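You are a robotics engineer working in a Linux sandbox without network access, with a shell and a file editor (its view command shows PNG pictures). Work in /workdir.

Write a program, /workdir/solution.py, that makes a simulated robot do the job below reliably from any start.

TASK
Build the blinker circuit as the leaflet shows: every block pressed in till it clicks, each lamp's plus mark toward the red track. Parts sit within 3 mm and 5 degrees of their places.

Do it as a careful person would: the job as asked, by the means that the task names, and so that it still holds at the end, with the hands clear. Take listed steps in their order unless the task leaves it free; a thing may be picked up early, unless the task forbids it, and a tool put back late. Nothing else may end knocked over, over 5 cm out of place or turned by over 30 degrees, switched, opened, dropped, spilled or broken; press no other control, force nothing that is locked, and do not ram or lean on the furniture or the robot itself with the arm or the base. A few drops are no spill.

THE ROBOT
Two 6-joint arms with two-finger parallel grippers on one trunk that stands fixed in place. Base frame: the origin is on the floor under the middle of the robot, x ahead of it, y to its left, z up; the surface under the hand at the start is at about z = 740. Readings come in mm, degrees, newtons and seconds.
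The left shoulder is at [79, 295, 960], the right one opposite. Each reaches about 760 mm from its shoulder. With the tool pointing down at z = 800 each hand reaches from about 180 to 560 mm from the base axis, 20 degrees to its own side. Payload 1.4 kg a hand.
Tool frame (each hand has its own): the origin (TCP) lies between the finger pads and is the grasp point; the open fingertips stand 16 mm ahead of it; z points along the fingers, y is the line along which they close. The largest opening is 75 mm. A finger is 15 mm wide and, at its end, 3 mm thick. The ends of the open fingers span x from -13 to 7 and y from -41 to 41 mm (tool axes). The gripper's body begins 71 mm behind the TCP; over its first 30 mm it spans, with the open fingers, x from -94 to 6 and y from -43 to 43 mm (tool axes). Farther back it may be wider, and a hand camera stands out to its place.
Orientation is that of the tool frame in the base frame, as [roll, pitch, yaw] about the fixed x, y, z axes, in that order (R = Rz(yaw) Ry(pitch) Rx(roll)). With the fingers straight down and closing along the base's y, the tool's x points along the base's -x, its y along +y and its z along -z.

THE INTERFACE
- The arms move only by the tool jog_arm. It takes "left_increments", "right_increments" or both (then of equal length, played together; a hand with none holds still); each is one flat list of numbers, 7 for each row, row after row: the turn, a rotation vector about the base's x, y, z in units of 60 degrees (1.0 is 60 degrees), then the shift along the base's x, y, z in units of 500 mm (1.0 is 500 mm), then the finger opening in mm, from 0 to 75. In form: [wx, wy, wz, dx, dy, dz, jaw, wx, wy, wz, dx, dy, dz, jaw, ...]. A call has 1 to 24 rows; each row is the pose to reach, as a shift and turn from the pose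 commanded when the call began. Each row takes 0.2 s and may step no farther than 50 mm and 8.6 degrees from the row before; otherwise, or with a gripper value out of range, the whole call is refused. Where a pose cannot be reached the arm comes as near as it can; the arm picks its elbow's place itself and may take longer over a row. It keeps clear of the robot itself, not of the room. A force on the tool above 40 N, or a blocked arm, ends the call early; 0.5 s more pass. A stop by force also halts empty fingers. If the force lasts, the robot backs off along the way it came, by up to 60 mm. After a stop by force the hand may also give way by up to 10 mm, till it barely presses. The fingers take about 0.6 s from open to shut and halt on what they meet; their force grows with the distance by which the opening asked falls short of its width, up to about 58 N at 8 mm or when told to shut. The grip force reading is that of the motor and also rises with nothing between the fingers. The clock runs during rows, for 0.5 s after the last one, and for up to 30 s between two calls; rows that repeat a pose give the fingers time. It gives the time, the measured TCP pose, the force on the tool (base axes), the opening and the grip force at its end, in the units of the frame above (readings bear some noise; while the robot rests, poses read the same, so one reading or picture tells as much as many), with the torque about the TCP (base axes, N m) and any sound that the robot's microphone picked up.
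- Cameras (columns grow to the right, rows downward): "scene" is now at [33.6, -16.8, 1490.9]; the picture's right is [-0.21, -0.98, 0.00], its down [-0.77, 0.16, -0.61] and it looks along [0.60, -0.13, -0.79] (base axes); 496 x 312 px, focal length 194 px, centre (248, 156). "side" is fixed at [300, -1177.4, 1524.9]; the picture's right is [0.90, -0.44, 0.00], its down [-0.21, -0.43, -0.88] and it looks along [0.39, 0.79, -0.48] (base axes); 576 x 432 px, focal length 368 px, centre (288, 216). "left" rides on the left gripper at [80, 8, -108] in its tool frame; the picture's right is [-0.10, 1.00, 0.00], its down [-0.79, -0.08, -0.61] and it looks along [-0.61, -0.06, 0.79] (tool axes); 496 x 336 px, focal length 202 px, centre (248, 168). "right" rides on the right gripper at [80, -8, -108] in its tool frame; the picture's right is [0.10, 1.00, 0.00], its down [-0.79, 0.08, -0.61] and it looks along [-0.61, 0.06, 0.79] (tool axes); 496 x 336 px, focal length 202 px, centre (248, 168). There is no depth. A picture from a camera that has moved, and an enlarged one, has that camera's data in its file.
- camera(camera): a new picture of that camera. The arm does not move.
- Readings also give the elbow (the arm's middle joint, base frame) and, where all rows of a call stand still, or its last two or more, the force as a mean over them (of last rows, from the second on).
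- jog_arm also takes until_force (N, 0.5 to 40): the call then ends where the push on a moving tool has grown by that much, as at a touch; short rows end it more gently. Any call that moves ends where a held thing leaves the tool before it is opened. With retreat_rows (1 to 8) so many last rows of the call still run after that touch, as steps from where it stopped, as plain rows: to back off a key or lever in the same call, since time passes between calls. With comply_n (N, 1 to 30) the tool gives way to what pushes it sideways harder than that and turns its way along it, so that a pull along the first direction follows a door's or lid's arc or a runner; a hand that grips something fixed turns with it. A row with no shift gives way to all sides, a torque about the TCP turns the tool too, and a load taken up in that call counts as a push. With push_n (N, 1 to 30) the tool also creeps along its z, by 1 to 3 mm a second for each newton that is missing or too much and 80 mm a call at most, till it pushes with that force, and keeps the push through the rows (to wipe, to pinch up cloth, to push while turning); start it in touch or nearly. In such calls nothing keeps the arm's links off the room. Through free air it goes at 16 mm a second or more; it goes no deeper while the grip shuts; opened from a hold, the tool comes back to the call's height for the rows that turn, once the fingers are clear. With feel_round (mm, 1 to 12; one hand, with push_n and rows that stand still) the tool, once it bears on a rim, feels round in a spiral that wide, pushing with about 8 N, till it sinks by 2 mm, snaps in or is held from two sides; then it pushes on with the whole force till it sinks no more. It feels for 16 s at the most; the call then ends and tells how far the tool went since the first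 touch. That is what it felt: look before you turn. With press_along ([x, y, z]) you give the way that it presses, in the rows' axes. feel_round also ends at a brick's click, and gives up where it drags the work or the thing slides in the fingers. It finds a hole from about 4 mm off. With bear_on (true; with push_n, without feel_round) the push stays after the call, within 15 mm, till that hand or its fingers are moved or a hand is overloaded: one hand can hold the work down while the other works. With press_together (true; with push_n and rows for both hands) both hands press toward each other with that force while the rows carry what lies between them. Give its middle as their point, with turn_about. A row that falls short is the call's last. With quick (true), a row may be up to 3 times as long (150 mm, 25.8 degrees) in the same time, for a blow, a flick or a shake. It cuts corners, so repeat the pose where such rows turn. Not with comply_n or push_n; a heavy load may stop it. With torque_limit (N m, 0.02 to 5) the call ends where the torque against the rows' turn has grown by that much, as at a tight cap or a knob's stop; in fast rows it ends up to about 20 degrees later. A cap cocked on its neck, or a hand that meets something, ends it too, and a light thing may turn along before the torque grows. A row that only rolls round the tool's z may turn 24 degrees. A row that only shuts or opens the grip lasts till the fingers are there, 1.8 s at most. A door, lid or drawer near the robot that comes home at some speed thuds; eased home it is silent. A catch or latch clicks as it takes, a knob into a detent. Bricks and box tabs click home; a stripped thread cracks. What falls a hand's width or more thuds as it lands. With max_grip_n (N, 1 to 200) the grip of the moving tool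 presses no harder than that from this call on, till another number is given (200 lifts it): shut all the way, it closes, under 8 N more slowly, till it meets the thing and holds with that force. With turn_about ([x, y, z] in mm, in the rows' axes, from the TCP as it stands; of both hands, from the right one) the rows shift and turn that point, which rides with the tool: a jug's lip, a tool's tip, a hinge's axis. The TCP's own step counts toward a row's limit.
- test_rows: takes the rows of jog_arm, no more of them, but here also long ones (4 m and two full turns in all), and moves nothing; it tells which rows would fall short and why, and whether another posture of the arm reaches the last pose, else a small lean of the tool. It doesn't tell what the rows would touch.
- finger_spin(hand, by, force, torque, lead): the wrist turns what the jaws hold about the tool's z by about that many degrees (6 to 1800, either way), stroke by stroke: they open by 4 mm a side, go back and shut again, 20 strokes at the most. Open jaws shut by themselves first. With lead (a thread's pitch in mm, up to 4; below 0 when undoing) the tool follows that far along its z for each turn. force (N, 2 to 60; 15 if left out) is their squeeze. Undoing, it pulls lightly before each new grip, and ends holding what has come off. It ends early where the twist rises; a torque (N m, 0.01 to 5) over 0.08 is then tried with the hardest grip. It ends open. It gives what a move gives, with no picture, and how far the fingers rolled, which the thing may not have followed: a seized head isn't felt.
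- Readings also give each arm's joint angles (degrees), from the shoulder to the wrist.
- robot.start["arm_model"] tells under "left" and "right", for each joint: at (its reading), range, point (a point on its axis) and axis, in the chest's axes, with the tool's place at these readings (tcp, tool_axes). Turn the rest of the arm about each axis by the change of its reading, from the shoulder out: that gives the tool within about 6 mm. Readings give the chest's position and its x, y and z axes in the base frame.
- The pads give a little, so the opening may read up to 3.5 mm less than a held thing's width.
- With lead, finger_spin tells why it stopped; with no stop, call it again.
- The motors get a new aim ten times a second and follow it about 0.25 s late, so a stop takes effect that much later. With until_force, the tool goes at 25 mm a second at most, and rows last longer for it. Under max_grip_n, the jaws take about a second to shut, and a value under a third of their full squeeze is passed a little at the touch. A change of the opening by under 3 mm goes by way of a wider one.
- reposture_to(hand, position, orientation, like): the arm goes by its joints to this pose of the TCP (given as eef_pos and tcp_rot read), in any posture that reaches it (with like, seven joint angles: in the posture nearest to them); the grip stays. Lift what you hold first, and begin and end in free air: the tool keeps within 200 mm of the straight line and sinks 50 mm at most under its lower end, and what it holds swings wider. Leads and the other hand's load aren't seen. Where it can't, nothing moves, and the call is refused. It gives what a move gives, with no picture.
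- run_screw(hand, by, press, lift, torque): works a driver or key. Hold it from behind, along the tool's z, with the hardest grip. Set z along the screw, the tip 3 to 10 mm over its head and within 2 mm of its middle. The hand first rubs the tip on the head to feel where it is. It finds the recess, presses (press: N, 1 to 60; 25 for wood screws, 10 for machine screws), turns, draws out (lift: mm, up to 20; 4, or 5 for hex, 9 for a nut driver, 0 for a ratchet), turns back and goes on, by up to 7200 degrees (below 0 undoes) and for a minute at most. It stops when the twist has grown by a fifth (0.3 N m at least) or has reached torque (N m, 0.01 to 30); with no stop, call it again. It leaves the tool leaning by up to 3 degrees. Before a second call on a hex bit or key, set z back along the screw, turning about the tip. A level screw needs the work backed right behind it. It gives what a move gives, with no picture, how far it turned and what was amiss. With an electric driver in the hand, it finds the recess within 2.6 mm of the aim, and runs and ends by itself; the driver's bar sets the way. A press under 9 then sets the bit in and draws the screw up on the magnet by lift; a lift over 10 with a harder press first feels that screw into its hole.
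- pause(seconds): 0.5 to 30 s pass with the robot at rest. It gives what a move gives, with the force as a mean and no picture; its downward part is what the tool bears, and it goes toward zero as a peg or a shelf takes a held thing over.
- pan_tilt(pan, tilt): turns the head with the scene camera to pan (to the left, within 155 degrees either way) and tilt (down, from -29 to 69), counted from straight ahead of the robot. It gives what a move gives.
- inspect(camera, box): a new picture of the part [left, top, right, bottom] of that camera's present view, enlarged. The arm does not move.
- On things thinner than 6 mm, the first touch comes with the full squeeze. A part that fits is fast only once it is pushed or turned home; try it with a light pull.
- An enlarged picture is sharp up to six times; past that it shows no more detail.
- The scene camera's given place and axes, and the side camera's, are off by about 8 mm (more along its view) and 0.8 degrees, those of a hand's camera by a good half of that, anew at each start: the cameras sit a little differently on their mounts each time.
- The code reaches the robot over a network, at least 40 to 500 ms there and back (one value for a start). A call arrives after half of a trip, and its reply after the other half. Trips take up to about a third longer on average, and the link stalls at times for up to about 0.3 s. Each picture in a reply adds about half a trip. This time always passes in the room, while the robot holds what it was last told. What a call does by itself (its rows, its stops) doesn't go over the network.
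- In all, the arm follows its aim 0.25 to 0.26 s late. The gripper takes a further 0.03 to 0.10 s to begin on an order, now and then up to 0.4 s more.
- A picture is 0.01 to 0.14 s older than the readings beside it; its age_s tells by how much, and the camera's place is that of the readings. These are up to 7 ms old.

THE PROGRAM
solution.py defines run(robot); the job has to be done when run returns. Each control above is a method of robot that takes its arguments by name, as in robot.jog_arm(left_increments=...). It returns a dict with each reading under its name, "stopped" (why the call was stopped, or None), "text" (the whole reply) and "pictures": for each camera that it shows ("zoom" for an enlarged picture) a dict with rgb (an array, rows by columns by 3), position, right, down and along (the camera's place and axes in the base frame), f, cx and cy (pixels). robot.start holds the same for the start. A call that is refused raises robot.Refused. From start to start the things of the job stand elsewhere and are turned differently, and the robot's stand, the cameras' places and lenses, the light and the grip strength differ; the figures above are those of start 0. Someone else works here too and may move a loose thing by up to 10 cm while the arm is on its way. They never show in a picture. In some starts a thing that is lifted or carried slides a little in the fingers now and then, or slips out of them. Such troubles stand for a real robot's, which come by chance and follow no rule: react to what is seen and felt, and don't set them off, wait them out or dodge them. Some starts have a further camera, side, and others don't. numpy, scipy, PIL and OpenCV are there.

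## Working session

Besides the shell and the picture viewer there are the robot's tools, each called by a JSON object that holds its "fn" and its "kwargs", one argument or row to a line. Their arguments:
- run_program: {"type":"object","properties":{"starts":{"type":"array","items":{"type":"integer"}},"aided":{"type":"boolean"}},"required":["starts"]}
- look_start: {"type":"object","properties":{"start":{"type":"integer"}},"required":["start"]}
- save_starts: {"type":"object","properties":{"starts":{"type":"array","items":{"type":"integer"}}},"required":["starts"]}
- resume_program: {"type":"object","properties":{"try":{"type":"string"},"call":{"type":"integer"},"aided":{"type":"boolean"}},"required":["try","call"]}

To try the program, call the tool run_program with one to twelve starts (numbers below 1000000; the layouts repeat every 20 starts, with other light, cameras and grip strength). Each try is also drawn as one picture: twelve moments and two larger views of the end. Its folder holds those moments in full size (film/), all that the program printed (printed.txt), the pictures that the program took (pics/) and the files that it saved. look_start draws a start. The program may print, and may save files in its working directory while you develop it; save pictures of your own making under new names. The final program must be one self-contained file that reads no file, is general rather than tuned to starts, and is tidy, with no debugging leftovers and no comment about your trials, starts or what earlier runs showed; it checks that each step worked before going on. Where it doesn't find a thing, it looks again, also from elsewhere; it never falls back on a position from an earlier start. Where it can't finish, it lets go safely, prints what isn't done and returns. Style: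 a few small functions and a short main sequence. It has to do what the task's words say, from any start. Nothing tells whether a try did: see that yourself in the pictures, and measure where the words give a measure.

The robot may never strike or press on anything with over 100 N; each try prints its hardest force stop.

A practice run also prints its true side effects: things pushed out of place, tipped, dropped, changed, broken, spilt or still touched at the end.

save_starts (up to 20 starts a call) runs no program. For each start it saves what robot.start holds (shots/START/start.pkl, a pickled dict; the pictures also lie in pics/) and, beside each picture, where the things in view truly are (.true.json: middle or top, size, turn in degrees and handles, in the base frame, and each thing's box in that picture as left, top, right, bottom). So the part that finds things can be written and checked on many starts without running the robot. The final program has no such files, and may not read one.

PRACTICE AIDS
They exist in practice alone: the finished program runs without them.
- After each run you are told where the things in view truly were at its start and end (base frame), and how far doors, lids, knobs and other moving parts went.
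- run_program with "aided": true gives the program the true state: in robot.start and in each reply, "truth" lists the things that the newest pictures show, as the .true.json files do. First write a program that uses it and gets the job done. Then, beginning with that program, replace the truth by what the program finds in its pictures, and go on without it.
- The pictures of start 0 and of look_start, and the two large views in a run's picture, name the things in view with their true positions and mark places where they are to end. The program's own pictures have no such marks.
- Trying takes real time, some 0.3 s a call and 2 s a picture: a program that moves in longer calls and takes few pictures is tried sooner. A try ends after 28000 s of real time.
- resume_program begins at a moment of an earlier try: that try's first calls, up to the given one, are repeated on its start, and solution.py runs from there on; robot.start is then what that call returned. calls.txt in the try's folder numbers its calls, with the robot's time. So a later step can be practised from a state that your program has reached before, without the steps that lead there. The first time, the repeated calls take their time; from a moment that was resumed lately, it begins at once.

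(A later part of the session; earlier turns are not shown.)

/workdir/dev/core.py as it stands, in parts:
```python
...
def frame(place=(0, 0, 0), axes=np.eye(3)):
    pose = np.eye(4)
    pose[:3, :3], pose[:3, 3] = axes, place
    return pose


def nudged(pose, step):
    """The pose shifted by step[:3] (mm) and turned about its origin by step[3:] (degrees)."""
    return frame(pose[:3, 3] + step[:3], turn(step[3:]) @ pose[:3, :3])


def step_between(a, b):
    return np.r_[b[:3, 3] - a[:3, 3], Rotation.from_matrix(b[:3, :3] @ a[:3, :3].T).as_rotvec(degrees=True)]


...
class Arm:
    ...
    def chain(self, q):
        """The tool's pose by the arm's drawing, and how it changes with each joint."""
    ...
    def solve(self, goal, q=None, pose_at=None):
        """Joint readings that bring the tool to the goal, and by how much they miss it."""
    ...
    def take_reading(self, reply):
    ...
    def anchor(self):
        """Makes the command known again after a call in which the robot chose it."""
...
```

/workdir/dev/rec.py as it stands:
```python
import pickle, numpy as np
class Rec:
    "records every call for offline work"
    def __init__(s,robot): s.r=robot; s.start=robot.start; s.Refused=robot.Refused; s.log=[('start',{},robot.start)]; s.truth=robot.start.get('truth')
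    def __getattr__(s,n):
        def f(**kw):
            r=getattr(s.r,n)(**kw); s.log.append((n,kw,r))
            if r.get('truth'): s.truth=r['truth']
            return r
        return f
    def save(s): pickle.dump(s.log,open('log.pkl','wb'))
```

```bash
cd /workdir && python3 mont.py pics/m.png 3 1 runs/009_start8/pics/002_zoom.png runs/009_start8/pics/004_zoom.png runs/009_start8/pics/007_zoom.png runs/009_start8/held4.png runs/009_start8/held23.png runs/009_start8/held24.png; cat mont.py
```

```text
import sys
from PIL import Image, ImageDraw
def mont(files,out,cols=3,scale=1.0):
    ims=[Image.open(f).convert('RGB') for f in files]
    w=int(max(i.width for i in ims)*scale);h=int(max(i.height for i in ims)*scale)
    rows=(len(ims)+cols-1)//cols
    W=Image.new('RGB',(w*cols,h*rows))
    for k,i in enumerate(ims):
        i=i.resize((int(i.width*scale),int(i.height*scale)),Image.LANCZOS)
        ImageDraw.Draw(i).text((2,2),files[k].split('/')[-1],fill=(255,0,255))
        W.paste(i,((k%cols)*w,(k//cols)*h))
    W.save(out)
if __name__=='__main__':
    mont(sys.argv[4:],sys.argv[1],int(sys.argv[2]),float(sys.argv[3]))
```

View /workdir/pics/m.png

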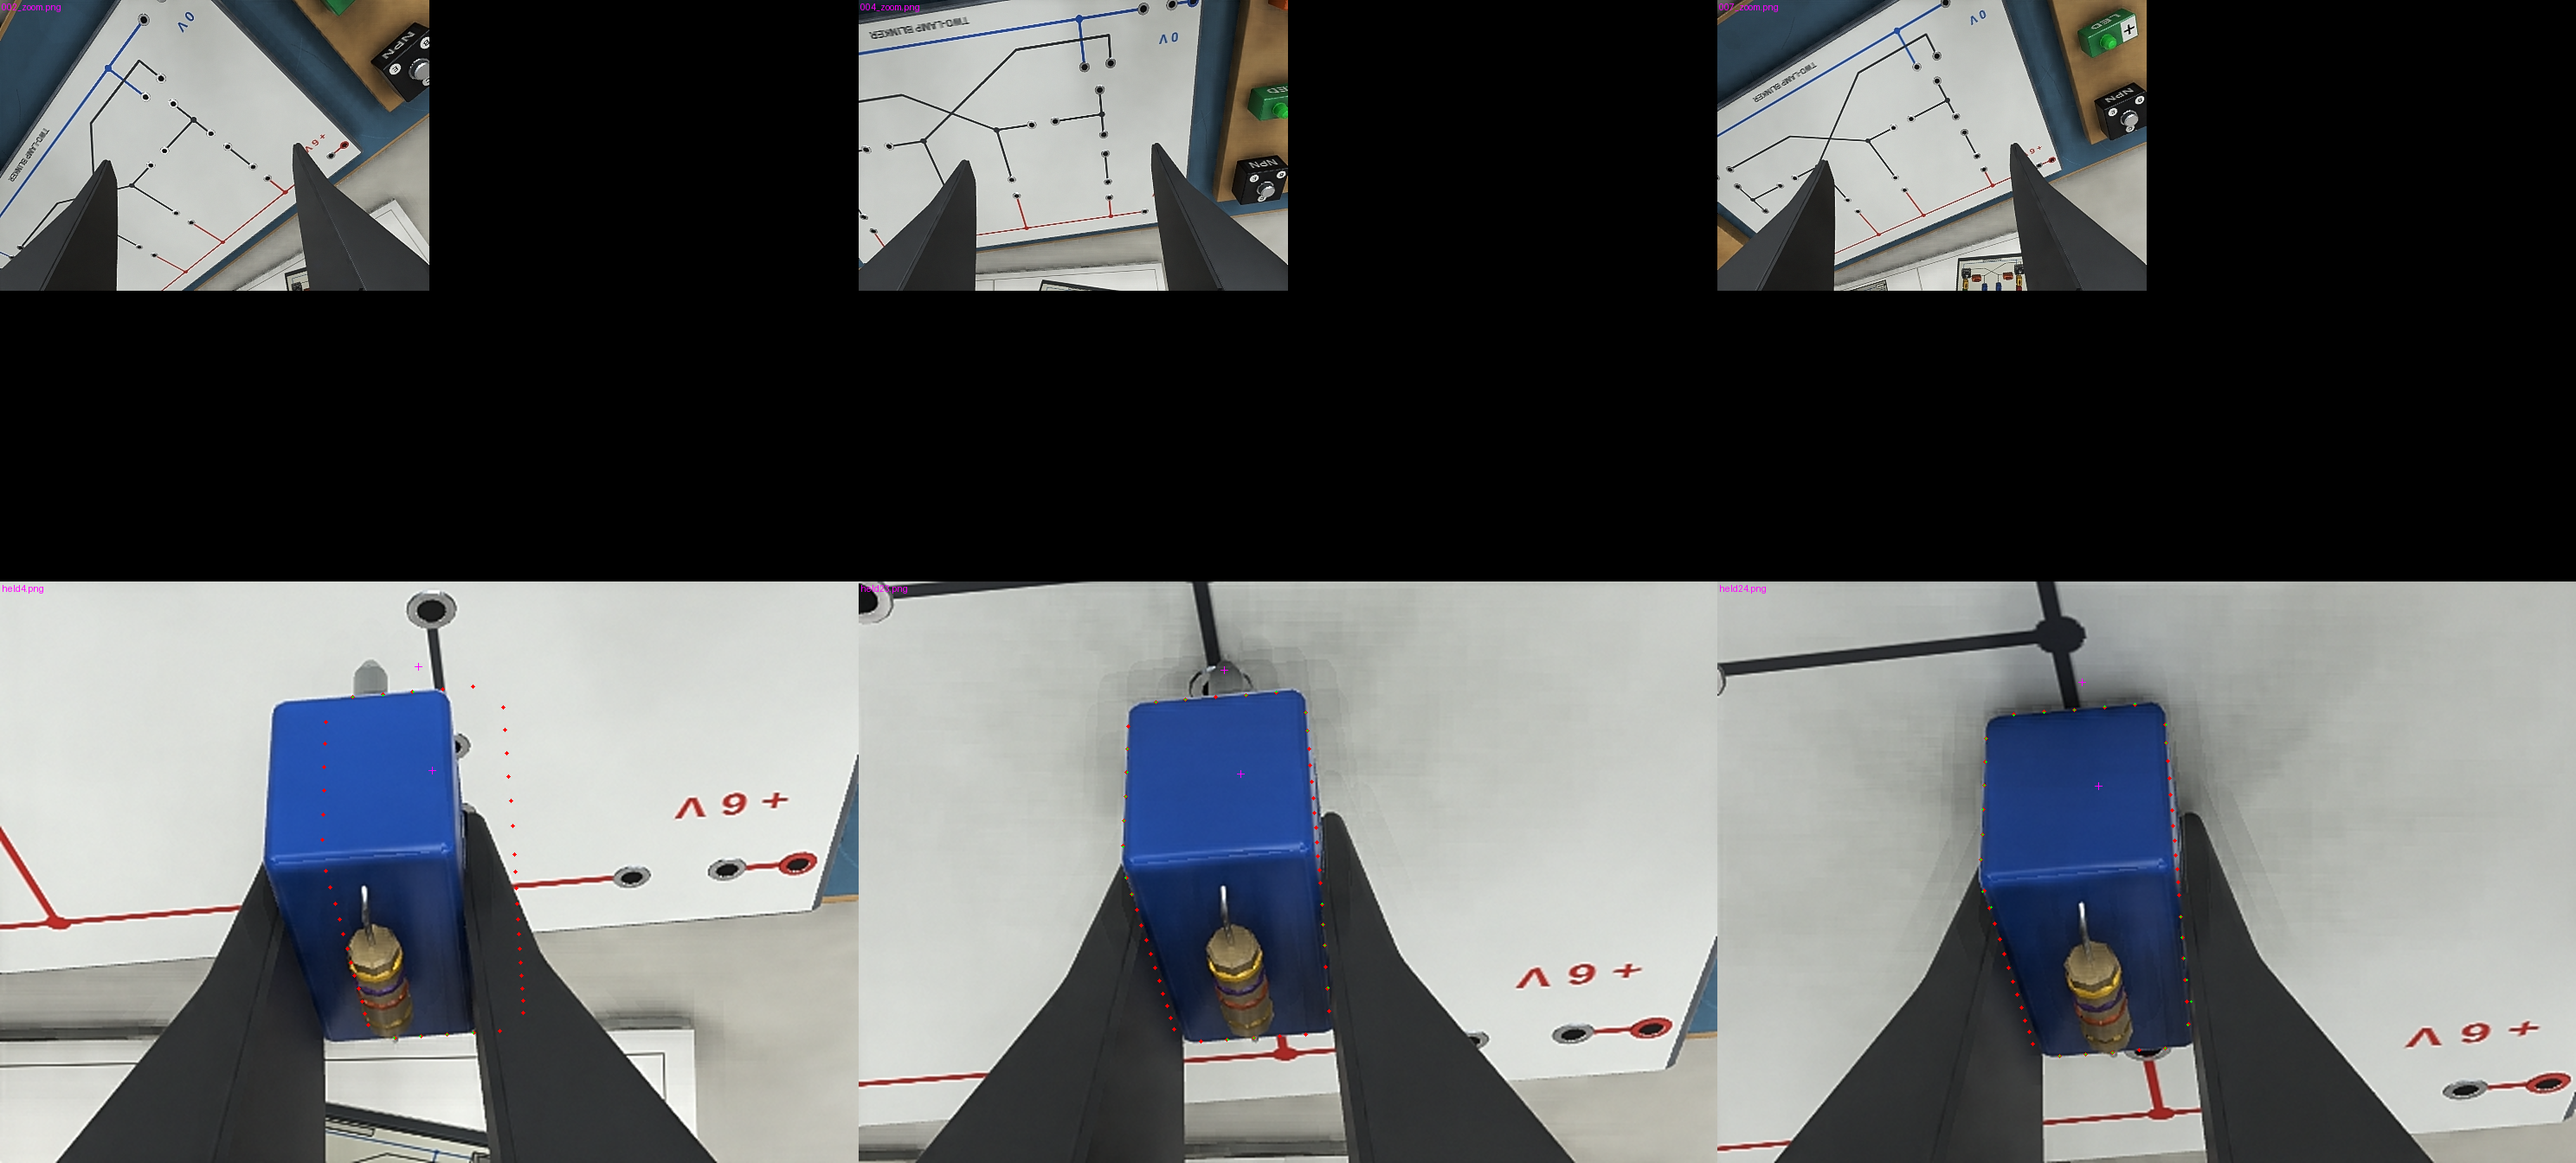

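```bash
cd /workdir && tail -4 runs/009_start8/calls.txt | cut -c1-200; cat > solution.py <<'E'
import numpy as np
def run(robot):
    def say(tag,r):
        t=[t for t in r.get('truth',[]) if t['name'].startswith('blue') and abs(t['centre'][1]-75)<20]
        print(tag,r['left_eef_pos'],r['left_contact_force'],r.get('left_mean force'),[l for l in r['text'].split('\n') if not l.startswith(('left','right','chest','head','t:'))],t and (t[0]['centre'],t[0]['foot_top_z']))
    def go(d,n=1,hold=3,jaw=0,**kw):
        rows=[]
        for k in list(range(1,n+1))+[n]*hold: rows+=[0,0,0,*(np.array(d)*k/n/500),jaw]
        return robot.jog_arm(left_increments=[float(x) for x in rows],**kw)
    for i in range(8): say('up',go((0,0,5)))
    for i in range(12): say('down',go((0,0,-5)))
    for i in range(10): say('up',go((0,0,6)))
E
```

```text
132 137.4 s jog_arm
133 137.5 s inspect
134 141.3 s jog_arm
135 141.4 s inspect
```

{"fn": "resume_program", "kwargs": {
  "try": "009_start8",
  "call": 135,
  "aided": true
}}

```text
start 8: the program ran to its end; ended at 184 s after 30 calls; force stops 0; side effects: bl r3 is still touched; picture: runs/010_start8/film.png
truly, at the start (base frame, mm): transistor block middle [496.0, 215.0, 774.0], turned -90.0 degrees; transistor block middle [336.0, -321.0, 774.0], turned 0.0 degrees; capacitor block middle [336.0, 215.0, 776.0], turned -90.0 degrees; capacitor block middle [496.0, -321.0, 776.0], turned -90.0 degrees; yellow resistor block middle [416.0, -255.0, 773.0], turned -90.0 degrees; yellow resistor block middle [336.0, 281.0, 773.0], turned 0.0 degrees; blue resistor block middle [416.0, 281.0, 773.0], turned -90.0 degrees; blue resistor block middle [496.0, -255.0, 773.0], turned 0.0 degrees; red lamp block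 middle [416.0, -321.0, 776.0], turned -90.0 degrees; green lamp block middle [416.0, 215.0, 776.0], turned 0.0 degrees; key block middle [336.0, -255.0, 774.0], turned -90.0 degrees; bridge block middle [496.0, 281.0, 770.0], turned -90.0 degrees; knurled nut middle [519.0, -445.0, 757.0], turned 180.0 degrees; socket panel middle [426.0, -20.0, 762.0], turned -90.0 degrees; blue work board middle [416.0, -20.0, 753.0], turned -90.0 degrees; red banana plug middle [520.0, 360.0, 746.0], turned 94.0 degrees
truly, at the end (base frame, mm): transistor block middle [497.0, 215.0, 774.0], turned -90.0 degrees; transistor block middle [336.0, -321.0, 774.0], turned 0.0 degrees; capacitor block middle [337.0, 215.0, 776.0], turned -90.0 degrees; capacitor block middle [496.0, -321.0, 776.0], turned -90.0 degrees; yellow resistor block middle [416.0, -255.0, 773.0], turned -90.0 degrees; yellow resistor block middle [337.0, 281.0, 773.0], turned 0.0 degrees; blue resistor block middle [435.0, 74.0, 781.0], turned -91.0 degrees; blue resistor block middle [496.0, -255.0, 773.0], turned 0.0 degrees; red lamp block middle [416.0, -321.0, 776.0], turned -90.0 degrees; green lamp block middle [417.0, 215.0, 776.0], turned 0.0 degrees; key block middle [336.0, -255.0, 774.0], turned -90.0 degrees; bridge block middle [497.0, 281.0, 770.0], turned -90.0 degrees; socket panel middle [427.0, -20.0, 762.0], turned -90.0 degrees; blue work board middle [416.0, -20.0, 753.0], turned -90.0 degrees; red banana plug middle [520.0, 360.0, 746.0], turned 94.0 degrees; blinker leaflet middle [711.0, -84.0, 873.0], turned -97.0 degrees
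9.3] [-1.8, 0.11, 10.8] [] ([435.0, 74.0, 781.0], [761.0, 801.0])
up [433.6, 71.9, 794.5] [-3.0, 0.9, 8.9] [-2.07, 0.48, 8.82] [] ([435.0, 74.0, 781.0], [761.0, 801.0])
down [433.6, 72.1, 794.2] [-2.7, 0.6, 9.6] [-2.77, 0.56, 9.32] [] ([435.0, 74.0, 781.0], [761.0, 801.0])
down [434.0, 72.0, 793.8] [-4.3, 0.7, 11.1] [-3.15, 0.9, 11.79] [] ([435.0, 74.0, 781.0], [761.0, 801.0])
down [434.0, 71.9, 793.6] [-2.7, 1.1, 14.0] [-2.79, 0.69, 13.95] [] ([435.0, 74.0, 781.0], [761.0, 801.0])
down [434.0, 71.8, 793.4] [-3.3, 2.0, 16.6] [-3.47, 0.99, 16.59] [] ([435.0, 74.0, 781.0], [761.0, 801.0])
down [434.0, 71.8, 793.0] [-6.3, 1.7, 18.7] [-5.81, 2.22, 18.54] [] ([435.0, 74.0, 781.0], [761.0, 801.0])
down [433.8, 71.8, 792.5] [-6.7, 3.2, 21.5] [-6.69, 2.34, 20.83] [] ([435.0, 74.0, 781.0], [761.0, 801.0])
down [433.9, 71.7, 792.2] [-7.3, 3.9, 23.4] [-7.99, 3.48, 23.64] [] ([435.0, 74.0, 781.0], [761.0, 801.0])
down [433.9, 71.4, 791.6] [-7.4, 3.9, 25.7] [-7.79, 3.74, 26.24] [] ([435.0, 74.0, 781.0], [761.0, 801.0])
down [433.9, 71.3, 791.2] [-9.2, 4.0, 28.9] [-9.11, 4.47, 28.68] [] ([435.0, 74.0, 781.0], [761.0, 801.0])
down [433.5, 71.7, 789.6] [-10.8, 4.0, 30.9] [-10.47, 4.59, 30.58] [] ([435.0, 74.0, 781.0], [761.0, 801.0])
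down [432.9, 72.2, 786.7] [-9.9, 5.6, 32.2] [-10.96, 4.99, 31.76] [] ([435.0, 74.0, 781.0], [761.0, 801.0])
down [432.9, 72.1, 786.4] [-11.7, 4.1, 34.9] [-11.33, 5.19, 33.79] [] ([435.0, 74.0, 781.0], [761.0, 801.0])
up [433.2, 72.1, 787.2] [-8.7, 4.7, 30.8] [-9.86, 4.31, 31.99] [] ([435.0, 74.0, 781.0], [761.0, 801.0])
up [434.5, 71.5, 791.1] [-8.5, 4.3, 30.7] [-9.14, 4.09, 30.63] [] ([435.0, 74.0, 781.0], [761.0, 801.0])
up [434.5, 71.5, 791.6] [-8.1, 2.8, 27.7] [-8.05, 3.31, 27.99] [] ([435.0, 74.0, 781.0], [761.0, 801.0])
up [434.5, 71.2, 791.8] [-6.0, 2.1, 25.2] [-6.63, 2.27, 24.75] [] ([435.0, 74.0, 781.0], [761.0, 801.0])
up [434.6, 71.3, 792.2] [-6.7, 1.9, 22.7] [-6.4, 2.06, 22.69] [] ([435.0, 74.0, 781.0], [761.0, 801.0])
up [434.4, 71.4, 792.7] [-6.1, 2.8, 19.8] [-6.79, 3.04, 19.9] [] ([435.0, 74.0, 781.0], [761.0, 801.0])
up [434.4, 71.5, 793.0] [-6.2, 2.4, 16.9] [-6.25, 2.57, 17.11] [] ([435.0, 74.0, 781.0], [761.0, 801.0])
up [434.6, 71.7, 793.4] [-3.9, 1.7, 13.7] [-4.34, 1.12, 14.6] [] ([435.0, 74.0, 781.0], [761.0, 801.0])
up [434.6, 71.8, 793.8] [-3.5, 0.1, 11.1] [-3.31, 1.13, 11.72] [] ([435.0, 74.0, 781.0], [761.0, 802.0])
up [434.5, 71.7, 794.4] [-1.7, 0.2, 8.1] [-2.71, 0.46, 8.85] [] ([435.0, 74.0, 781.0], [761.0, 802.0])
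```

```bash
cd /workdir && head -9 runs/010_start8/printed.txt | cut -c1-200
```

```text
up [433.6, 71.7, 792.3] [-6.7, 2.0, 24.8] [-7.88, 2.65, 24.45] [] ([435.0, 75.0, 781.0], [761.0, 801.0])
up [433.8, 71.9, 792.4] [-7.2, 2.2, 21.7] [-6.98, 2.3, 22.54] [] ([435.0, 74.0, 781.0], [761.0, 801.0])
up [433.8, 71.9, 792.7] [-4.9, 1.1, 20.2] [-4.85, 1.47, 20.49] [] ([435.0, 74.0, 781.0], [761.0, 801.0])
up [433.8, 71.7, 793.0] [-4.7, 1.2, 19.4] [-5.15, 1.95, 18.31] [] ([435.0, 74.0, 781.0], [761.0, 801.0])
up [433.8, 71.7, 793.4] [-3.6, 1.3, 15.5] [-3.44, 0.6, 15.78] [] ([435.0, 74.0, 781.0], [761.0, 801.0])
up [433.9, 71.9, 793.9] [-2.2, 0.0, 12.3] [-2.53, 0.49, 13.5] [] ([435.0, 74.0, 781.0], [761.0, 801.0])
up [434.0, 71.9, 794.2] [-2.6, -0.2, 9.3] [-1.8, 0.11, 10.8] [] ([435.0, 74.0, 781.0], [761.0, 801.0])
up [433.6, 71.9, 794.5] [-3.0, 0.9, 8.9] [-2.07, 0.48, 8.82] [] ([435.0, 74.0, 781.0], [761.0, 801.0])
down [433.6, 72.1, 794.2] [-2.7, 0.6, 9.6] [-2.77, 0.56, 9.32] [] ([435.0, 74.0, 781.0], [761.0, 801.0])
```

```bash
cd /workdir && cat > solution.py <<'E'
import numpy as np
def run(robot):
    def say(tag,r):
        t=[t for t in r.get('truth',[]) if t['name'].startswith('blue') and abs(t['centre'][1]-75)<20]
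        print(tag,r['left_eef_pos'],r.get('left_mean force'),[l for l in r['text'].split('\n') if not l.startswith(('left','right','chest','head','t:'))],t and (t[0]['centre'],t[0]['foot_top_z'][0]))
        return t[0]['foot_top_z'][0]
    def go(d,n=1,hold=3,jaw=0,**kw):
        rows=[]
        for k in list(range(1,n+1))+[n]*hold: rows+=[0,0,0,*(np.array(d)*k/n/500),jaw]
        return robot.jog_arm(left_increments=[float(x) for x in rows],**kw)
    say('up',go((0,0,55),5))
    for i in range(20):
        if say('up',go((0,0,4)))>767: break
    for i in range(18): say('down',go((0,0,-4)))
E
```

```text
(no output)
```

{"fn": "resume_program", "kwargs": {
  "try": "009_start8",
  "call": 135,
  "aided": true
}}

```text
start 8: the program ran to its end; ended at 178 s after 25 calls; force stops 0; side effects: bl r3 is still touched; picture: runs/011_start8/film.png
truly, at the start (base frame, mm): transistor block middle [496.0, 215.0, 774.0], turned -90.0 degrees; transistor block middle [336.0, -321.0, 774.0], turned 0.0 degrees; capacitor block middle [336.0, 215.0, 776.0], turned -90.0 degrees; capacitor block middle [496.0, -321.0, 776.0], turned -90.0 degrees; yellow resistor block middle [416.0, -255.0, 773.0], turned -90.0 degrees; yellow resistor block middle [336.0, 281.0, 773.0], turned 0.0 degrees; blue resistor block middle [416.0, 281.0, 773.0], turned -90.0 degrees; blue resistor block middle [496.0, -255.0, 773.0], turned 0.0 degrees; red lamp block middle [416.0, -321.0, 776.0], turned -90.0 degrees; green lamp block middle [416.0, 215.0, 776.0], turned 0.0 degrees; key block middle [336.0, -255.0, 774.0], turned -90.0 degrees; bridge block middle [496.0, 281.0, 770.0], turned -90.0 degrees; knurled nut middle [519.0, -445.0, 757.0], turned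 180.0 degrees; socket panel middle [426.0, -20.0, 762.0], turned -90.0 degrees; blue work board middle [416.0, -20.0, 753.0], turned -90.0 degrees; red banana plug middle [520.0, 360.0, 746.0], turned 94.0 degrees
truly, at the end (base frame, mm): transistor block middle [496.0, 215.0, 774.0], turned -90.0 degrees; transistor block middle [336.0, -321.0, 774.0], turned 0.0 degrees; capacitor block middle [336.0, 215.0, 776.0], turned -90.0 degrees; capacitor block middle [496.0, -321.0, 776.0], turned -90.0 degrees; yellow resistor block middle [416.0, -255.0, 773.0], turned -90.0 degrees; yellow resistor block middle [336.0, 281.0, 773.0], turned 0.0 degrees; blue resistor block middle [435.0, 74.0, 781.0], turned -90.0 degrees; blue resistor block middle [496.0, -255.0, 773.0], turned 0.0 degrees; red lamp block middle [416.0, -321.0, 776.0], turned -90.0 degrees; green lamp block middle [416.0, 215.0, 776.0], turned 0.0 degrees; key block middle [336.0, -255.0, 774.0], turned -90.0 degrees; bridge block middle [496.0, 281.0, 770.0], turned -90.0 degrees; socket panel middle [426.0, -20.0, 762.0], turned -90.0 degrees; blue work board middle [416.0, -20.0, 753.0], turned -90.0 degrees; blinker leaflet middle [711.0, -84.0, 873.0], turned -97.0 degrees; knurled nut middle [519.0, -445.0, 757.0], turned 180.0 degrees
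up [433.8, 72.3, 795.3] [-1.45, -0.15, 2.95] [] ([435.0, 75.0, 781.0], 761.0)
up [433.7, 72.4, 795.6] [-1.3, 0.44, 0.08] [] ([434.0, 75.0, 781.0], 761.0)
up [433.1, 72.5, 796.0] [-0.97, 0.21, -1.29] [] ([434.0, 75.0, 781.0], 761.0)
up [433.1, 72.6, 796.4] [-0.49, -0.13, -2.42] [] ([434.0, 75.0, 781.0], 761.0)
up [433.2, 72.8, 797.5] [0.13, -0.22, -3.51] [] ([434.0, 75.0, 782.0], 762.0)
up [433.1, 72.9, 800.4] [1.21, -0.75, -3.87] [] ([434.0, 75.0, 785.0], 765.0)
up [433.3, 72.9, 804.3] [0.81, -0.63, -4.18] [] ([434.0, 75.0, 789.0], 769.0)
down [433.3, 72.9, 804.3] [0.99, -0.8, -2.88] [] ([434.0, 75.0, 789.0], 769.0)
down [433.3, 72.8, 804.1] [1.01, -1.3, -1.4] [] ([434.0, 75.0, 789.0], 769.0)
down [433.3, 72.8, 803.9] [1.47, -1.53, -0.32] [] ([434.0, 75.0, 789.0], 769.0)
down [433.5, 72.6, 803.6] [1.44, -1.52, 0.71] [] ([434.0, 75.0, 789.0], 769.0)
down [433.8, 72.3, 803.0] [1.24, -1.3, 1.12] [] ([435.0, 75.0, 789.0], 769.0)
down [433.5, 72.4, 801.8] [0.31, -0.55, 2.21] [] ([435.0, 75.0, 788.0], 768.0)
down [433.5, 72.3, 798.9] [-0.21, -0.3, 2.63] [] ([434.0, 75.0, 785.0], 765.0)
down [433.6, 72.4, 794.9] [-0.75, -0.28, 3.43] [] ([434.0, 75.0, 781.0], 761.0)
down [433.7, 72.3, 794.7] [-0.56, 0.09, 5.67] [] ([435.0, 75.0, 781.0], 761.0)
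down [433.8, 72.4, 794.4] [-1.15, -0.08, 7.74] [] ([435.0, 75.0, 781.0], 761.0)
down [433.7, 72.1, 794.3] [-2.32, 0.32, 9.66] [] ([435.0, 75.0, 781.0], 761.0)
down [433.6, 71.9, 794.0] [-2.98, 0.46, 11.32] [] ([435.0, 75.0, 781.0], 761.0)
down [433.7, 71.8, 793.8] [-1.83, -0.07, 14.06] [] ([435.0, 75.0, 781.0], 761.0)
down [433.9, 71.8, 793.4] [-2.6, 0.02, 15.72] [] ([435.0, 75.0, 781.0], 761.0)
down [433.9, 71.7, 793.1] [-3.44, 0.79, 17.43] [] ([435.0, 75.0, 781.0], 761.0)
down [433.9, 71.7, 792.9] [-4.02, 1.17, 19.3] [] ([435.0, 74.0, 781.0], 761.0)
down [433.8, 71.6, 792.6] [-4.76, 1.34, 20.49] [] ([435.0, 74.0, 781.0], 761.0)
down [433.9, 71.5, 792.3] [-5.65, 1.92, 22.69] [] ([435.0, 74.0, 781.0], 761.0)
```

```bash
cd /workdir && cat > solution.py <<'E'
import numpy as np
def run(robot):
    def say(tag,r):
        t=[t for t in r.get('truth',[]) if t['name'].startswith('blue') and abs(t['centre'][1]-35)<100 and 'board' not in t['name']]
        print(tag,r['t'],r['left_eef_pos'],r.get('left_mean force'),[l for l in r['text'].split('\n') if not l.startswith(('left','right','chest','head','t:'))],t and (t[0]['centre'],t[0]['foot_top_z'][0],t[0]['yaw'],t[0]['tilt']))
        return np.array(t[0]['centre'])
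    def go(d,n=1,hold=3,jaw=0,w=0,**kw):
        rows=[]
        for k in list(range(1,n+1))+[n]*hold: rows+=[0,0,w*k/n/60,*(np.array(d)*k/n/500),jaw]
        return robot.jog_arm(left_increments=[float(x) for x in rows],**kw)
    p=say('up',go((0,0,110),8))
    goal=np.array([466,-10,800])
    p=say('go',go((32,-85,0),8))
    for i in range(5):
        p=say('go',go(goal-p,3))
    say('feel',go((0,0,0),1,5,push_n=20,press_along=[0,0,-1],feel_round=4))
    for i in range(6): say('down',go((0,0,-5)))
    for i in range(9): say('up',go((0,0,12)))
E
```

```text
(no output)
```

{"fn": "resume_program", "kwargs": {
  "try": "009_start8",
  "call": 135,
  "aided": true
}}

```text
start 8: the program ran to its end; ended at 197 s after 23 calls; force stops 0; side effects: bl r3 is still touched; picture: runs/012_start8/film.png
truly, at the start (base frame, mm): transistor block middle [496.0, 215.0, 774.0], turned -90.0 degrees; transistor block middle [336.0, -321.0, 774.0], turned 0.0 degrees; capacitor block middle [336.0, 215.0, 776.0], turned -90.0 degrees; capacitor block middle [496.0, -321.0, 776.0], turned -90.0 degrees; yellow resistor block middle [416.0, -255.0, 773.0], turned -90.0 degrees; yellow resistor block middle [336.0, 281.0, 773.0], turned 0.0 degrees; blue resistor block middle [416.0, 281.0, 773.0], turned -90.0 degrees; blue resistor block middle [496.0, -255.0, 773.0], turned 0.0 degrees; red lamp block middle [416.0, -321.0, 776.0], turned -90.0 degrees; green lamp block middle [416.0, 215.0, 776.0], turned 0.0 degrees; key block middle [336.0, -255.0, 774.0], turned -90.0 degrees; bridge block middle [496.0, 281.0, 770.0], turned -90.0 degrees; knurled nut middle [519.0, -445.0, 757.0], turned 180.0 degrees; socket panel middle [426.0, -20.0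, 762.0], turned -90.0 degrees; blue work board middle [416.0, -20.0, 753.0], turned -90.0 degrees; red banana plug middle [520.0, 360.0, 746.0], turned 94.0 degrees
truly, at the end (base frame, mm): transistor block middle [496.0, 215.0, 774.0], turned -90.0 degrees; transistor block middle [336.0, -321.0, 774.0], turned 0.0 degrees; capacitor block middle [336.0, 215.0, 776.0], turned -90.0 degrees; capacitor block middle [496.0, -321.0, 776.0], turned -90.0 degrees; yellow resistor block middle [416.0, -255.0, 773.0], turned -90.0 degrees; yellow resistor block middle [336.0, 281.0, 773.0], turned 0.0 degrees; blue resistor block middle [439.0, 12.0, 813.0], turned -89.0 degrees; blue resistor block middle [496.0, -255.0, 773.0], turned 0.0 degrees; red lamp block middle [416.0, -321.0, 776.0], turned -90.0 degrees; green lamp block middle [416.0, 215.0, 776.0], turned 0.0 degrees; key block middle [336.0, -255.0, 774.0], turned -90.0 degrees; bridge block middle [496.0, 281.0, 770.0], turned -90.0 degrees; socket panel middle [426.0, -20.0, 762.0], turned -90.0 degrees; blue work board middle [416.0, -20.0, 753.0], turned -90.0 degrees; blinker leaflet middle [711.0, -84.0, 873.0], turned -97.0 degrees; knurled nut middle [519.0, -445.0, 757.0], turned 180.0 degrees
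up 144.9 [426.7, 77.5, 834.3] [0.15, -0.41, -2.55] [] ([427.0, 80.0, 819.0], 798.0, -90.0, 2)
go 147.7 [466.0, -9.0, 855.1] [-6.96, 5.74, -0.64] [] ([468.0, -6.0, 840.0], 819.0, -90.0, 0)
go 149.5 [466.2, -15.0, 821.2] [0.58, 0.3, 1.84] [] ([469.0, -11.0, 806.0], 785.0, -90.0, 1)
go 151.3 [463.6, -13.8, 813.2] [1.49, -0.51, 1.99] [] ([466.0, -9.0, 798.0], 777.0, -90.0, 0)
go 153.1 [463.4, -13.8, 813.0] [0.97, -0.08, 1.49] [] ([466.0, -9.0, 797.0], 777.0, -90.0, 0)
go 154.9 [462.8, -14.3, 813.1] [-2.83, 3.34, 0.33] [] ([466.0, -10.0, 797.0], 777.0, -90.0, 0)
go 156.8 [461.4, -13.7, 812.8] [-3.73, 4.04, -0.62] [] ([464.0, -9.0, 797.0], 777.0, -90.0, 0)
feel 175.4 [465.2, -15.2, 808.6] [-1.14, 0.36, 8.84] ['the left tool went since the first touch: [1.1, 0.4, 0.3]'] ([469.0, -12.0, 795.0], 772.0, -90.0, 6)
down 176.8 [465.6, -15.8, 808.1] [0.08, -0.08, 11.73] [] ([470.0, -13.0, 795.0], 772.0, -90.0, 7)
down 178.2 [466.3, -16.0, 808.0] [-0.26, 0.13, 13.6] [] ([470.0, -13.0, 795.0], 772.0, -90.0, 7)
down 179.6 [466.9, -16.6, 807.6] [-1.12, 0.73, 14.77] [] ([471.0, -14.0, 795.0], 772.0, -90.0, 7)
down 181.0 [467.7, -17.5, 807.2] [-1.82, 1.41, 16.55] [] ([472.0, -14.0, 795.0], 772.0, -90.0, 7)
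down 182.4 [468.5, -18.4, 806.9] [-2.92, 2.61, 18.08] [] ([473.0, -15.0, 795.0], 772.0, -90.0, 8)
down 183.8 [470.0, -19.2, 806.6] [-4.11, 3.37, 19.96] [] ([474.0, -16.0, 795.0], 772.0, -90.0, 8)
up 185.2 [471.2, -19.5, 807.6] [-2.39, 2.07, 15.71] [] ([475.0, -17.0, 795.0], 772.0, -90.0, 8)
up 186.6 [471.5, -19.7, 808.4] [-0.99, 0.98, 11.52] [] ([476.0, -17.0, 795.0], 772.0, -90.0, 8)
up 188.0 [471.1, -19.9, 809.3] [0.67, -0.36, 8.66] [] ([476.0, -17.0, 795.0], 772.0, -90.0, 8)
up 189.4 [470.7, -19.0, 809.8] [1.82, -0.86, 5.27] [] ([475.0, -17.0, 795.0], 772.0, -90.0, 8)
up 190.8 [466.5, -15.9, 810.4] [1.57, -0.98, 1.48] [] ([471.0, -14.0, 795.0], 772.0, -90.0, 7)
up 192.2 [459.5, -10.5, 810.4] [2.01, -1.34, -0.49] [] ([464.0, -8.0, 794.0], 772.0, -89.0, 5)
up 193.7 [443.0, 2.2, 810.7] [0.71, -0.43, -1.71] [] ([445.0, 7.0, 794.0], 774.0, -89.0, 1)
up 195.1 [436.6, 7.2, 815.5] [0.14, -0.05, -3.0] [] ([439.0, 12.0, 799.0], 778.0, -89.0, 3)
up 196.5 [437.2, 6.9, 828.9] [0.37, 0.36, -2.75] [] ([439.0, 12.0, 813.0], 791.0, -89.0, 3)
```

```bash
cd /workdir && cat > dev/stiff.py <<'E'
import sys; sys.path.insert(0,'/workdir/dev')
from ex import *
log=pickle.load(open(sys.argv[1],'rb'))
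class R: start=log[0][2]
side=sys.argv[2]; a=Arm(R,side); cmd=a.home; U=[];T=[]
for n,kw,r in log[1:]:
    if n!='jog_arm' or side+'_increments' not in kw or 'push_n' in kw: continue
    row=np.array(kw[side+'_increments'][-7:]); cmd=nudged(cmd,np.r_[row[3:6]*500,row[:3]*60])
    a.take_reading(r); aim=a.solve(cmd,pose_at=lambda q:a.chain(q)[0])[0]
    J=a.chain(a.q)[1]; F=np.array(r.get(side+'_mean force',r[side+'_contact_force'])); M=np.array(r[side+'_wrist_torque'])
    tau=np.degrees(J[:3]).T@F/1000+J[3:].T@M
    U.append(aim-a.q);T.append(tau)
U=np.array(U);T=np.array(T)
for j in range(6):
    A=np.c_[np.radians(U[:,j]),np.ones(len(U))]; x=np.linalg.lstsq(A,-T[:,j],rcond=None)[0]
    print(j+1,x,'res',np.std(A@x+T[:,j]).round(3),'tau sd',T[:,j].std().round(3),'u range',np.percentile(U[:,j],[3,97]))
print(a.limits.T, a.pivots, a.axes, a.zero)
E
python3 dev/stiff.py runs/009_start8/log.pkl left
```

```text
1 [32.97 -0.02] res 0.174 tau sd 0.213 u range [-0.32  0.33]
2 [12.51 -0.18] res 0.705 tau sd 0.745 u range [-1.39  1.43]
3 [90.   0.1] res 0.622 tau sd 1.27 u range [-1.18  0.81]
4 [-20.06  -0.29] res 0.812 tau sd 0.846 u range [-1.1   0.96]
5 [4.38 0.01] res 0.091 tau sd 0.102 u range [-0.74  0.82]
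6 [5.64 0.01] res 0.089 tau sd 0.102 u range [-0.74  0.71]
[[-148.  -88.    2.  -88.    2. -118.]
 [ 173.  118.  175.   88.  178.  118.]] [[  60.22  299.98  919.1 ]
 [  79.32  294.17  960.  ]
 [ 141.71  275.14 1215.8 ]
 [ 382.98  201.55 1212.7 ]
 [ 420.78  190.13 1138.6 ]
 [ 382.98  201.75 1103.4 ]] [[ 0.    0.   -1.  ]
 [ 0.29  0.96  0.  ]
 [ 0.29  0.96  0.  ]
 [ 0.29  0.96  0.  ]
 [ 0.96 -0.29 -0.  ]
 [ 0.   -0.    1.  ]] [16.92 14.31 90.17 75.58 90.15 16.43]
```

```bash
cd /workdir && cat > dev/stiff.py <<'E'
import sys; sys.path.insert(0,'/workdir/dev')
from ex import *
log=pickle.load(open(sys.argv[1],'rb'))
class R: start=log[0][2]
side=sys.argv[2]; a=Arm(R,side); cmd=a.home; D=[]
for n,kw,r in log[1:]:
    if n!='jog_arm' or side+'_increments' not in kw or 'push_n' in kw: continue
    row=np.array(kw[side+'_increments'][-7:]); cmd=nudged(cmd,np.r_[row[3:6]*500,row[:3]*60])
    a.take_reading(r); aim=a.solve(cmd,pose_at=lambda q:a.chain(q)[0])[0]
    J=a.chain(a.q)[1].copy(); J[:3]=np.degrees(J[:3])/1000; F=np.array(r.get(side+'_mean force',r[side+'_contact_force'])); M=np.array(r[side+'_wrist_torque'])
    D.append((np.radians(aim-a.q),J,F,M))
for name,f in (('full',lambda J:np.linalg.inv(J.T)),('pos',lambda J:np.linalg.pinv(J[:3].T)),('damped',lambda J:np.linalg.inv(J@J.T+1e-3*np.eye(6))@J)):
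    A=np.vstack([(-f(J)*u)[:3] for u,J,F,M in D]); b=np.concatenate([F for u,J,F,M in D])
    x=np.linalg.lstsq(A,b,rcond=None)[0]; print(name,x,np.std(A@x-b),np.std(b))
    if name=='full':
        A=np.vstack([(-f(J)*u)[3:] for u,J,F,M in D]); b=np.concatenate([M for u,J,F,M in D]); print(' M',np.std(A@x-b),np.std(b), np.polyfit(A@x,b,1))
        x=np.linalg.lstsq(A,b,rcond=None)[0]; print(name,x,np.std(A@x-b),np.std(b))
E
python3 dev/stiff.py runs/009_start8/log.pkl left
```

```text
full [36.09 33.72 33.91  4.01 -5.    1.92] 0.8765364199110287 2.3604868791139997
 M 0.4756209346318238 0.053416609506747655 [0.03 0.01]
full [-3.88  0.08  0.24  2.56  3.64  3.52] 0.026350265735451076 0.053416609506747655
pos [ 44.2   35.37 114.59  14.31   0.52  -9.25] 1.280047710775027 2.3604868791139997
damped [36.41 34.96 35.99  4.04 -5.03  1.98] 0.8737319445460938 2.3604868791139997
```

```bash
cd /workdir && cat > solution.py <<'E'
import sys; sys.path.insert(0,'/workdir/dev')
from ex import *
def run(robot):
    class R: start=pickle.load(open('/workdir/runs/009_start8/log.pkl','rb'))[0][2]
    a=Arm(R,'left'); a.robot=robot; a.jaw=0
    r=robot.jog_arm(left_increments=[0,0,0,0,0,30/500,0]+[0,0,0,0,0,60/500,0]*3); a.take_reading(r)
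    a.anchor(); print(a.reply['text'][-300:]); q0=a.q.copy(); D=[]; rng=np.random.default_rng(0)
    base=a.solve(frame((0,0,-25))@a.chain(q0)[0],pose_at=lambda q:a.chain(q)[0])[0]
    for i in range(30):
        r=a.jog(base+rng.uniform(-1,1,6)*[1.5,2,2,6,6,6]*(i>0),hold=3)
        D.append((a.aim.copy(),a.q.copy(),a.chain(a.q)[1],r['left_mean force'],r['left_wrist_torque']))
    pickle.dump(D,open('D.pkl','wb'))
    print([t['centre'] for t in r['truth'] if 'blue' in t['name']])
E
```

```text
(no output)
```

{"fn": "resume_program", "kwargs": {
  "try": "009_start8",
  "call": 135,
  "aided": false
}}

```text
start 8: the program crashed; ended at 190 s after 32 calls; force stops 0; side effects: bl r3 is still touched; picture: runs/013_start8/film.png
truly, at the start (base frame, mm): transistor block middle [496.0, 215.0, 774.0], turned -90.0 degrees; transistor block middle [336.0, -321.0, 774.0], turned 0.0 degrees; capacitor block middle [336.0, 215.0, 776.0], turned -90.0 degrees; capacitor block middle [496.0, -321.0, 776.0], turned -90.0 degrees; yellow resistor block middle [416.0, -255.0, 773.0], turned -90.0 degrees; yellow resistor block middle [336.0, 281.0, 773.0], turned 0.0 degrees; blue resistor block middle [416.0, 281.0, 773.0], turned -90.0 degrees; blue resistor block middle [496.0, -255.0, 773.0], turned 0.0 degrees; red lamp block middle [416.0, -321.0, 776.0], turned -90.0 degrees; green lamp block middle [416.0, 215.0, 776.0], turned 0.0 degrees; key block middle [336.0, -255.0, 774.0], turned -90.0 degrees; bridge block middle [496.0, 281.0, 770.0], turned -90.0 degrees; knurled nut middle [519.0, -445.0, 757.0], turned 180.0 degrees; socket panel middle [426.0, -20.0, 762.0], turned -90.0 degrees; blue work board middle [416.0, -20.0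, 753.0], turned -90.0 degrees; red banana plug middle [520.0, 360.0, 746.0], turned 94.0 degrees
truly, at the end (base frame, mm): transistor block middle [496.0, 215.0, 774.0], turned -90.0 degrees; transistor block middle [336.0, -321.0, 774.0], turned 0.0 degrees; capacitor block middle [336.0, 215.0, 776.0], turned -90.0 degrees; capacitor block middle [496.0, -321.0, 776.0], turned -90.0 degrees; yellow resistor block middle [416.0, -255.0, 773.0], turned -90.0 degrees; yellow resistor block middle [336.0, 281.0, 773.0], turned 0.0 degrees; blue resistor block middle [435.0, 74.0, 781.0], turned -88.0 degrees; blue resistor block middle [496.0, -255.0, 773.0], turned 0.0 degrees; red lamp block middle [416.0, -321.0, 776.0], turned -90.0 degrees; green lamp block middle [416.0, 215.0, 776.0], turned 0.0 degrees; key block middle [336.0, -255.0, 774.0], turned -90.0 degrees; bridge block middle [496.0, 281.0, 770.0], turned -90.0 degrees; socket panel middle [427.0, -20.0, 762.0], turned -90.0 degrees; blue work board middle [416.0, -20.0, 753.0], turned -90.0 degrees; blinker leaflet middle [711.0, -84.0, 873.0], turned -97.0 degrees; knurled nut middle [519.0, -445.0, 757.0], turned 180.0 degrees
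orque: [0.0, 0.0, -0.04]
right_finger_gap: 75.0
right_finger_force: 0.1
right_joint angles: [-25.1, 5.8, 0.0, 100.8, 74.1, 90.2, -24.4]
right_elbow: [103.2, -320.3, 1226.6]
chest position: [0.1, -0.0, 960.0]
chest axes: [[1.0, 0.0, 0.0], [0.0, 1.0, 0.0], [0.0, 0.0, 1.0]]
head pan, tilt: [-5.0, 60.2]
Traceback (most recent call last):
  File "solution.py", line 13, in run
    print([t['centre'] for t in r['truth'] if 'blue' in t['name']])
                                ~^^^^^^^^^
KeyError: 'truth'
```

```bash
cd /workdir && python3 - <<'E'
import pickle,numpy as np
np.set_printoptions(precision=2,suppress=True,linewidth=200)
D=pickle.load(open('runs/013_start8/D.pkl','rb'))
U=[];T=[]
for aim,q,J,F,M in D:
    J=J.copy(); J[:3]=np.degrees(J[:3])/1000
    U.append(aim-q); T.append(-J.T@np.r_[F,M])
U=np.array(U);T=np.array(T)
for j in range(6):
    A=np.c_[np.radians(U[:,j]),np.ones(len(U))]; x=np.linalg.lstsq(A,T[:,j],rcond=None)[0]
    print(j+1,x,np.std(A@x-T[:,j]).round(3),T[:,j].std().round(3))
for d,u in list(zip(D,U))[:8]: print(u,d[1],d[3],d[4])
E
```

```text
1 [64.25 -0.02] 0.23 0.611
2 [68.7   0.22] 1.3 1.739
3 [91.81 -0.11] 0.553 1.759
4 [ 6.02 -0.38] 0.874 0.94
5 [7.44 0.04] 0.14 0.301
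6 [9.47 0.02] 0.091 0.272
[-0.15  2.8   1.29 -4.02 -0.03 -0.06] [31.28 38.36 96.78 26.99 97.13 31.58] [-1.76, 0.52, 11.09] [0.09, 0.02, 0.03]
[-0.34  3.7   1.45  1.3   2.99 -2.57] [31.8  38.39 96.8  26.89 97.9  28.12] [-1.09, -0.53, 11.28] [-0.21, 0.29, 0.24]
[-0.08  1.61  1.08 -6.54  2.16  1.03] [32.29 37.68 97.91 25.61 99.3  30.98] [0.26, -0.35, 10.35] [0.02, 0.44, -0.07]
[-0.93  3.09 -1.62 -7.23  0.86  1.38] [31.46 37.77 97.81 25.69 98.29 31.9 ] [-10.2, 4.5, 9.68] [0.11, 0.21, -0.04]
[-0.01  3.1   1.83  2.92  0.91  0.64] [31.5  37.6  98.23 25.82 98.41 32.69] [2.86, -1.9, 9.63] [-0.01, 0.18, -0.06]
[-0.01  2.73 -0.7  -0.78 -0.34 -0.95] [31.71 37.99 97.31 26.41 97.74 30.19] [-4.98, 3.1, 5.18] [0.05, 0.12, 0.08]
[-0.46  4.63  2.2  -4.52  0.15 -0.41] [31.55 38.1  97.61 25.78 97.81 29.79] [-1.24, -0.19, 17.85] [0.1, 0.49, 0.08]
[ 0.04  2.61  0.14  1.25 -3.09  1.  ] [31.39 37.91 97.5  26.4  96.92 31.99] [-3.55, 3.42, 6.5] [0.2, -0.2, -0.03]
```

```bash
cd /workdir && cat > solution.py <<'E'
import sys; sys.path.insert(0,'/workdir/dev')
from ex import *
def path(a,aims):
    rows=[]
    for q in aims:
        s=step_between(a.command,a.chain(q)[0]); rows+=[*(s[3:]/60),*(s[:3]/500),a.jaw]
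    r=a.robot.jog_arm(**{a.side+'_increments':[float(x) for x in rows]})
    a.aim=aims[-1]; a.command=a.chain(a.aim)[0]; a.take_reading(r); return r
def run(robot):
    class R: start=pickle.load(open('/workdir/runs/009_start8/log.pkl','rb'))[0][2]
    a=Arm(R,'left'); a.robot=robot; a.jaw=0
    r=robot.jog_arm(left_increments=[0,0,0,0,0,30/500,0]+[0,0,0,0,0,60/500,0]*3+[0,0,0,0,0,90/500,0]+[0,0,0,0,0,120/500,0]*3); a.take_reading(r)
    a.anchor(); q0=a.q.copy(); D=[]; rng=np.random.default_rng(0)
    s=np.array([1,1,1,1,1,1.])
    for back,n in ((1.5,1),(1.5,4),(0.6,1),(0.6,4),(3,8)):
        U=[];V=[];W=[]
        for i in range(8):
            q=q0+rng.uniform(-.4,.4,6); b=q-s*(a.FRICTION+back); f=q+s*a.FRICTION; m=q-s*(back-a.FRICTION*0.7)
            path(a,[(a.aim+b)/2,b,b,m]+[m+(f-m)*k/n for k in range(1,n+1)]+[f]*2); U.append(a.aim-a.q); q1=a.q.copy()
            if i<3:
                path(a,[a.q*[1,0,1,1,1,1]+a.aim*[0,1,0,0,0,0]]*2); V.append(a.q-q1); q1=a.q.copy()
                path(a,[a.aim+np.array([0,.4*k,0,0,0,0]) for k in (1,2,3,3)]); W.append(a.q-q1)
        print(back,n,'u',np.mean(U,0),'sd',np.std(U,0),'relax',np.mean(V,0),'j2',np.mean(W,0),np.std(W,0))
E
```

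```text
(no output)
```

{"fn": "resume_program", "kwargs": {
  "try": "009_start8",
  "call": 135,
  "aided": true
}}

```text
start 8: the program ran to its end; ended at 283 s after 72 calls; force stops 0; side effects: bl r3 is still touched; picture: runs/014_start8/film.png
truly, at the start (base frame, mm): transistor block middle [496.0, 215.0, 774.0], turned -90.0 degrees; transistor block middle [336.0, -321.0, 774.0], turned 0.0 degrees; capacitor block middle [336.0, 215.0, 776.0], turned -90.0 degrees; capacitor block middle [496.0, -321.0, 776.0], turned -90.0 degrees; yellow resistor block middle [416.0, -255.0, 773.0], turned -90.0 degrees; yellow resistor block middle [336.0, 281.0, 773.0], turned 0.0 degrees; blue resistor block middle [416.0, 281.0, 773.0], turned -90.0 degrees; blue resistor block middle [496.0, -255.0, 773.0], turned 0.0 degrees; red lamp block middle [416.0, -321.0, 776.0], turned -90.0 degrees; green lamp block middle [416.0, 215.0, 776.0], turned 0.0 degrees; key block middle [336.0, -255.0, 774.0], turned -90.0 degrees; bridge block middle [496.0, 281.0, 770.0], turned -90.0 degrees; knurled nut middle [519.0, -445.0, 757.0], turned 180.0 degrees; socket panel middle [426.0, -20.0, 762.0], turned -90.0 degrees; blue work board middle [416.0, -20.0, 753.0], turned -90.0 degrees; red banana plug middle [520.0, 360.0, 746.0], turned 94.0 degrees
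truly, at the end (base frame, mm): transistor block middle [496.0, 215.0, 774.0], turned -90.0 degrees; transistor block middle [336.0, -321.0, 774.0], turned 0.0 degrees; capacitor block middle [336.0, 215.0, 776.0], turned -90.0 degrees; capacitor block middle [496.0, -321.0, 776.0], turned -90.0 degrees; yellow resistor block middle [416.0, -255.0, 773.0], turned -90.0 degrees; yellow resistor block middle [336.0, 281.0, 773.0], turned 0.0 degrees; blue resistor block middle [430.0, 82.0, 834.0], turned -89.0 degrees; blue resistor block middle [496.0, -255.0, 773.0], turned 0.0 degrees; red lamp block middle [416.0, -321.0, 776.0], turned -90.0 degrees; green lamp block middle [416.0, 215.0, 776.0], turned 0.0 degrees; key block middle [336.0, -255.0, 774.0], turned -90.0 degrees; bridge block middle [496.0, 281.0, 770.0], turned -90.0 degrees; socket panel middle [426.0, -20.0, 762.0], turned -90.0 degrees; blue work board middle [416.0, -20.0, 753.0], turned -90.0 degrees; knurled nut middle [519.0, -445.0, 757.0], turned 180.0 degrees; blinker leaflet middle [711.0, -84.0, 873.0], turned -97.0 degrees
1.5 1 u [0.16 0.84 0.4  0.59 0.77 0.59] sd [0.11 0.25 0.44 0.26 0.08 0.15] relax [-0.06  0.01  0.01  0.   -0.07  0.02] j2 [ 0.02  0.98  0.01 -0.01  0.01  0.01] [0.01 0.23 0.03 0.02 0.01 0.01]
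1.5 4 u [0.25 0.97 0.71 0.62 0.72 0.48] sd [0.07 0.13 0.2  0.18 0.17 0.19] relax [-0.08  0.07 -0.04  0.09 -0.06 -0.06] j2 [ 0.01  0.95  0.06 -0.07 -0.01  0.02] [0.03 0.12 0.04 0.02 0.01 0.  ]
0.6 1 u [0.37 1.03 0.56 0.71 0.82 0.61] sd [0.12 0.16 0.2  0.19 0.06 0.14] relax [-0.08  0.07 -0.01  0.03 -0.04 -0.03] j2 [ 0.03  0.95  0.03 -0.05  0.02  0.02] [0.05 0.07 0.04 0.04 0.07 0.05]
0.6 4 u [0.4  1.03 0.59 0.71 0.78 0.54] sd [0.08 0.08 0.18 0.1  0.08 0.17] relax [-0.08  0.11  0.    0.01 -0.07 -0.05] j2 [ 0.    1.    0.01 -0.    0.   -0.  ] [0.02 0.15 0.01 0.01 0.02 0.01]
3 8 u [0.32 1.02 0.64 0.56 0.71 0.53] sd [0.08 0.14 0.2  0.21 0.08 0.17] relax [-0.11  0.05  0.02 -0.03 -0.04 -0.05] j2 [ 0.02  1.14 -0.   -0.    0.01  0.02] [0.02 0.07 0.01 0.01 0.01 0.03]
```

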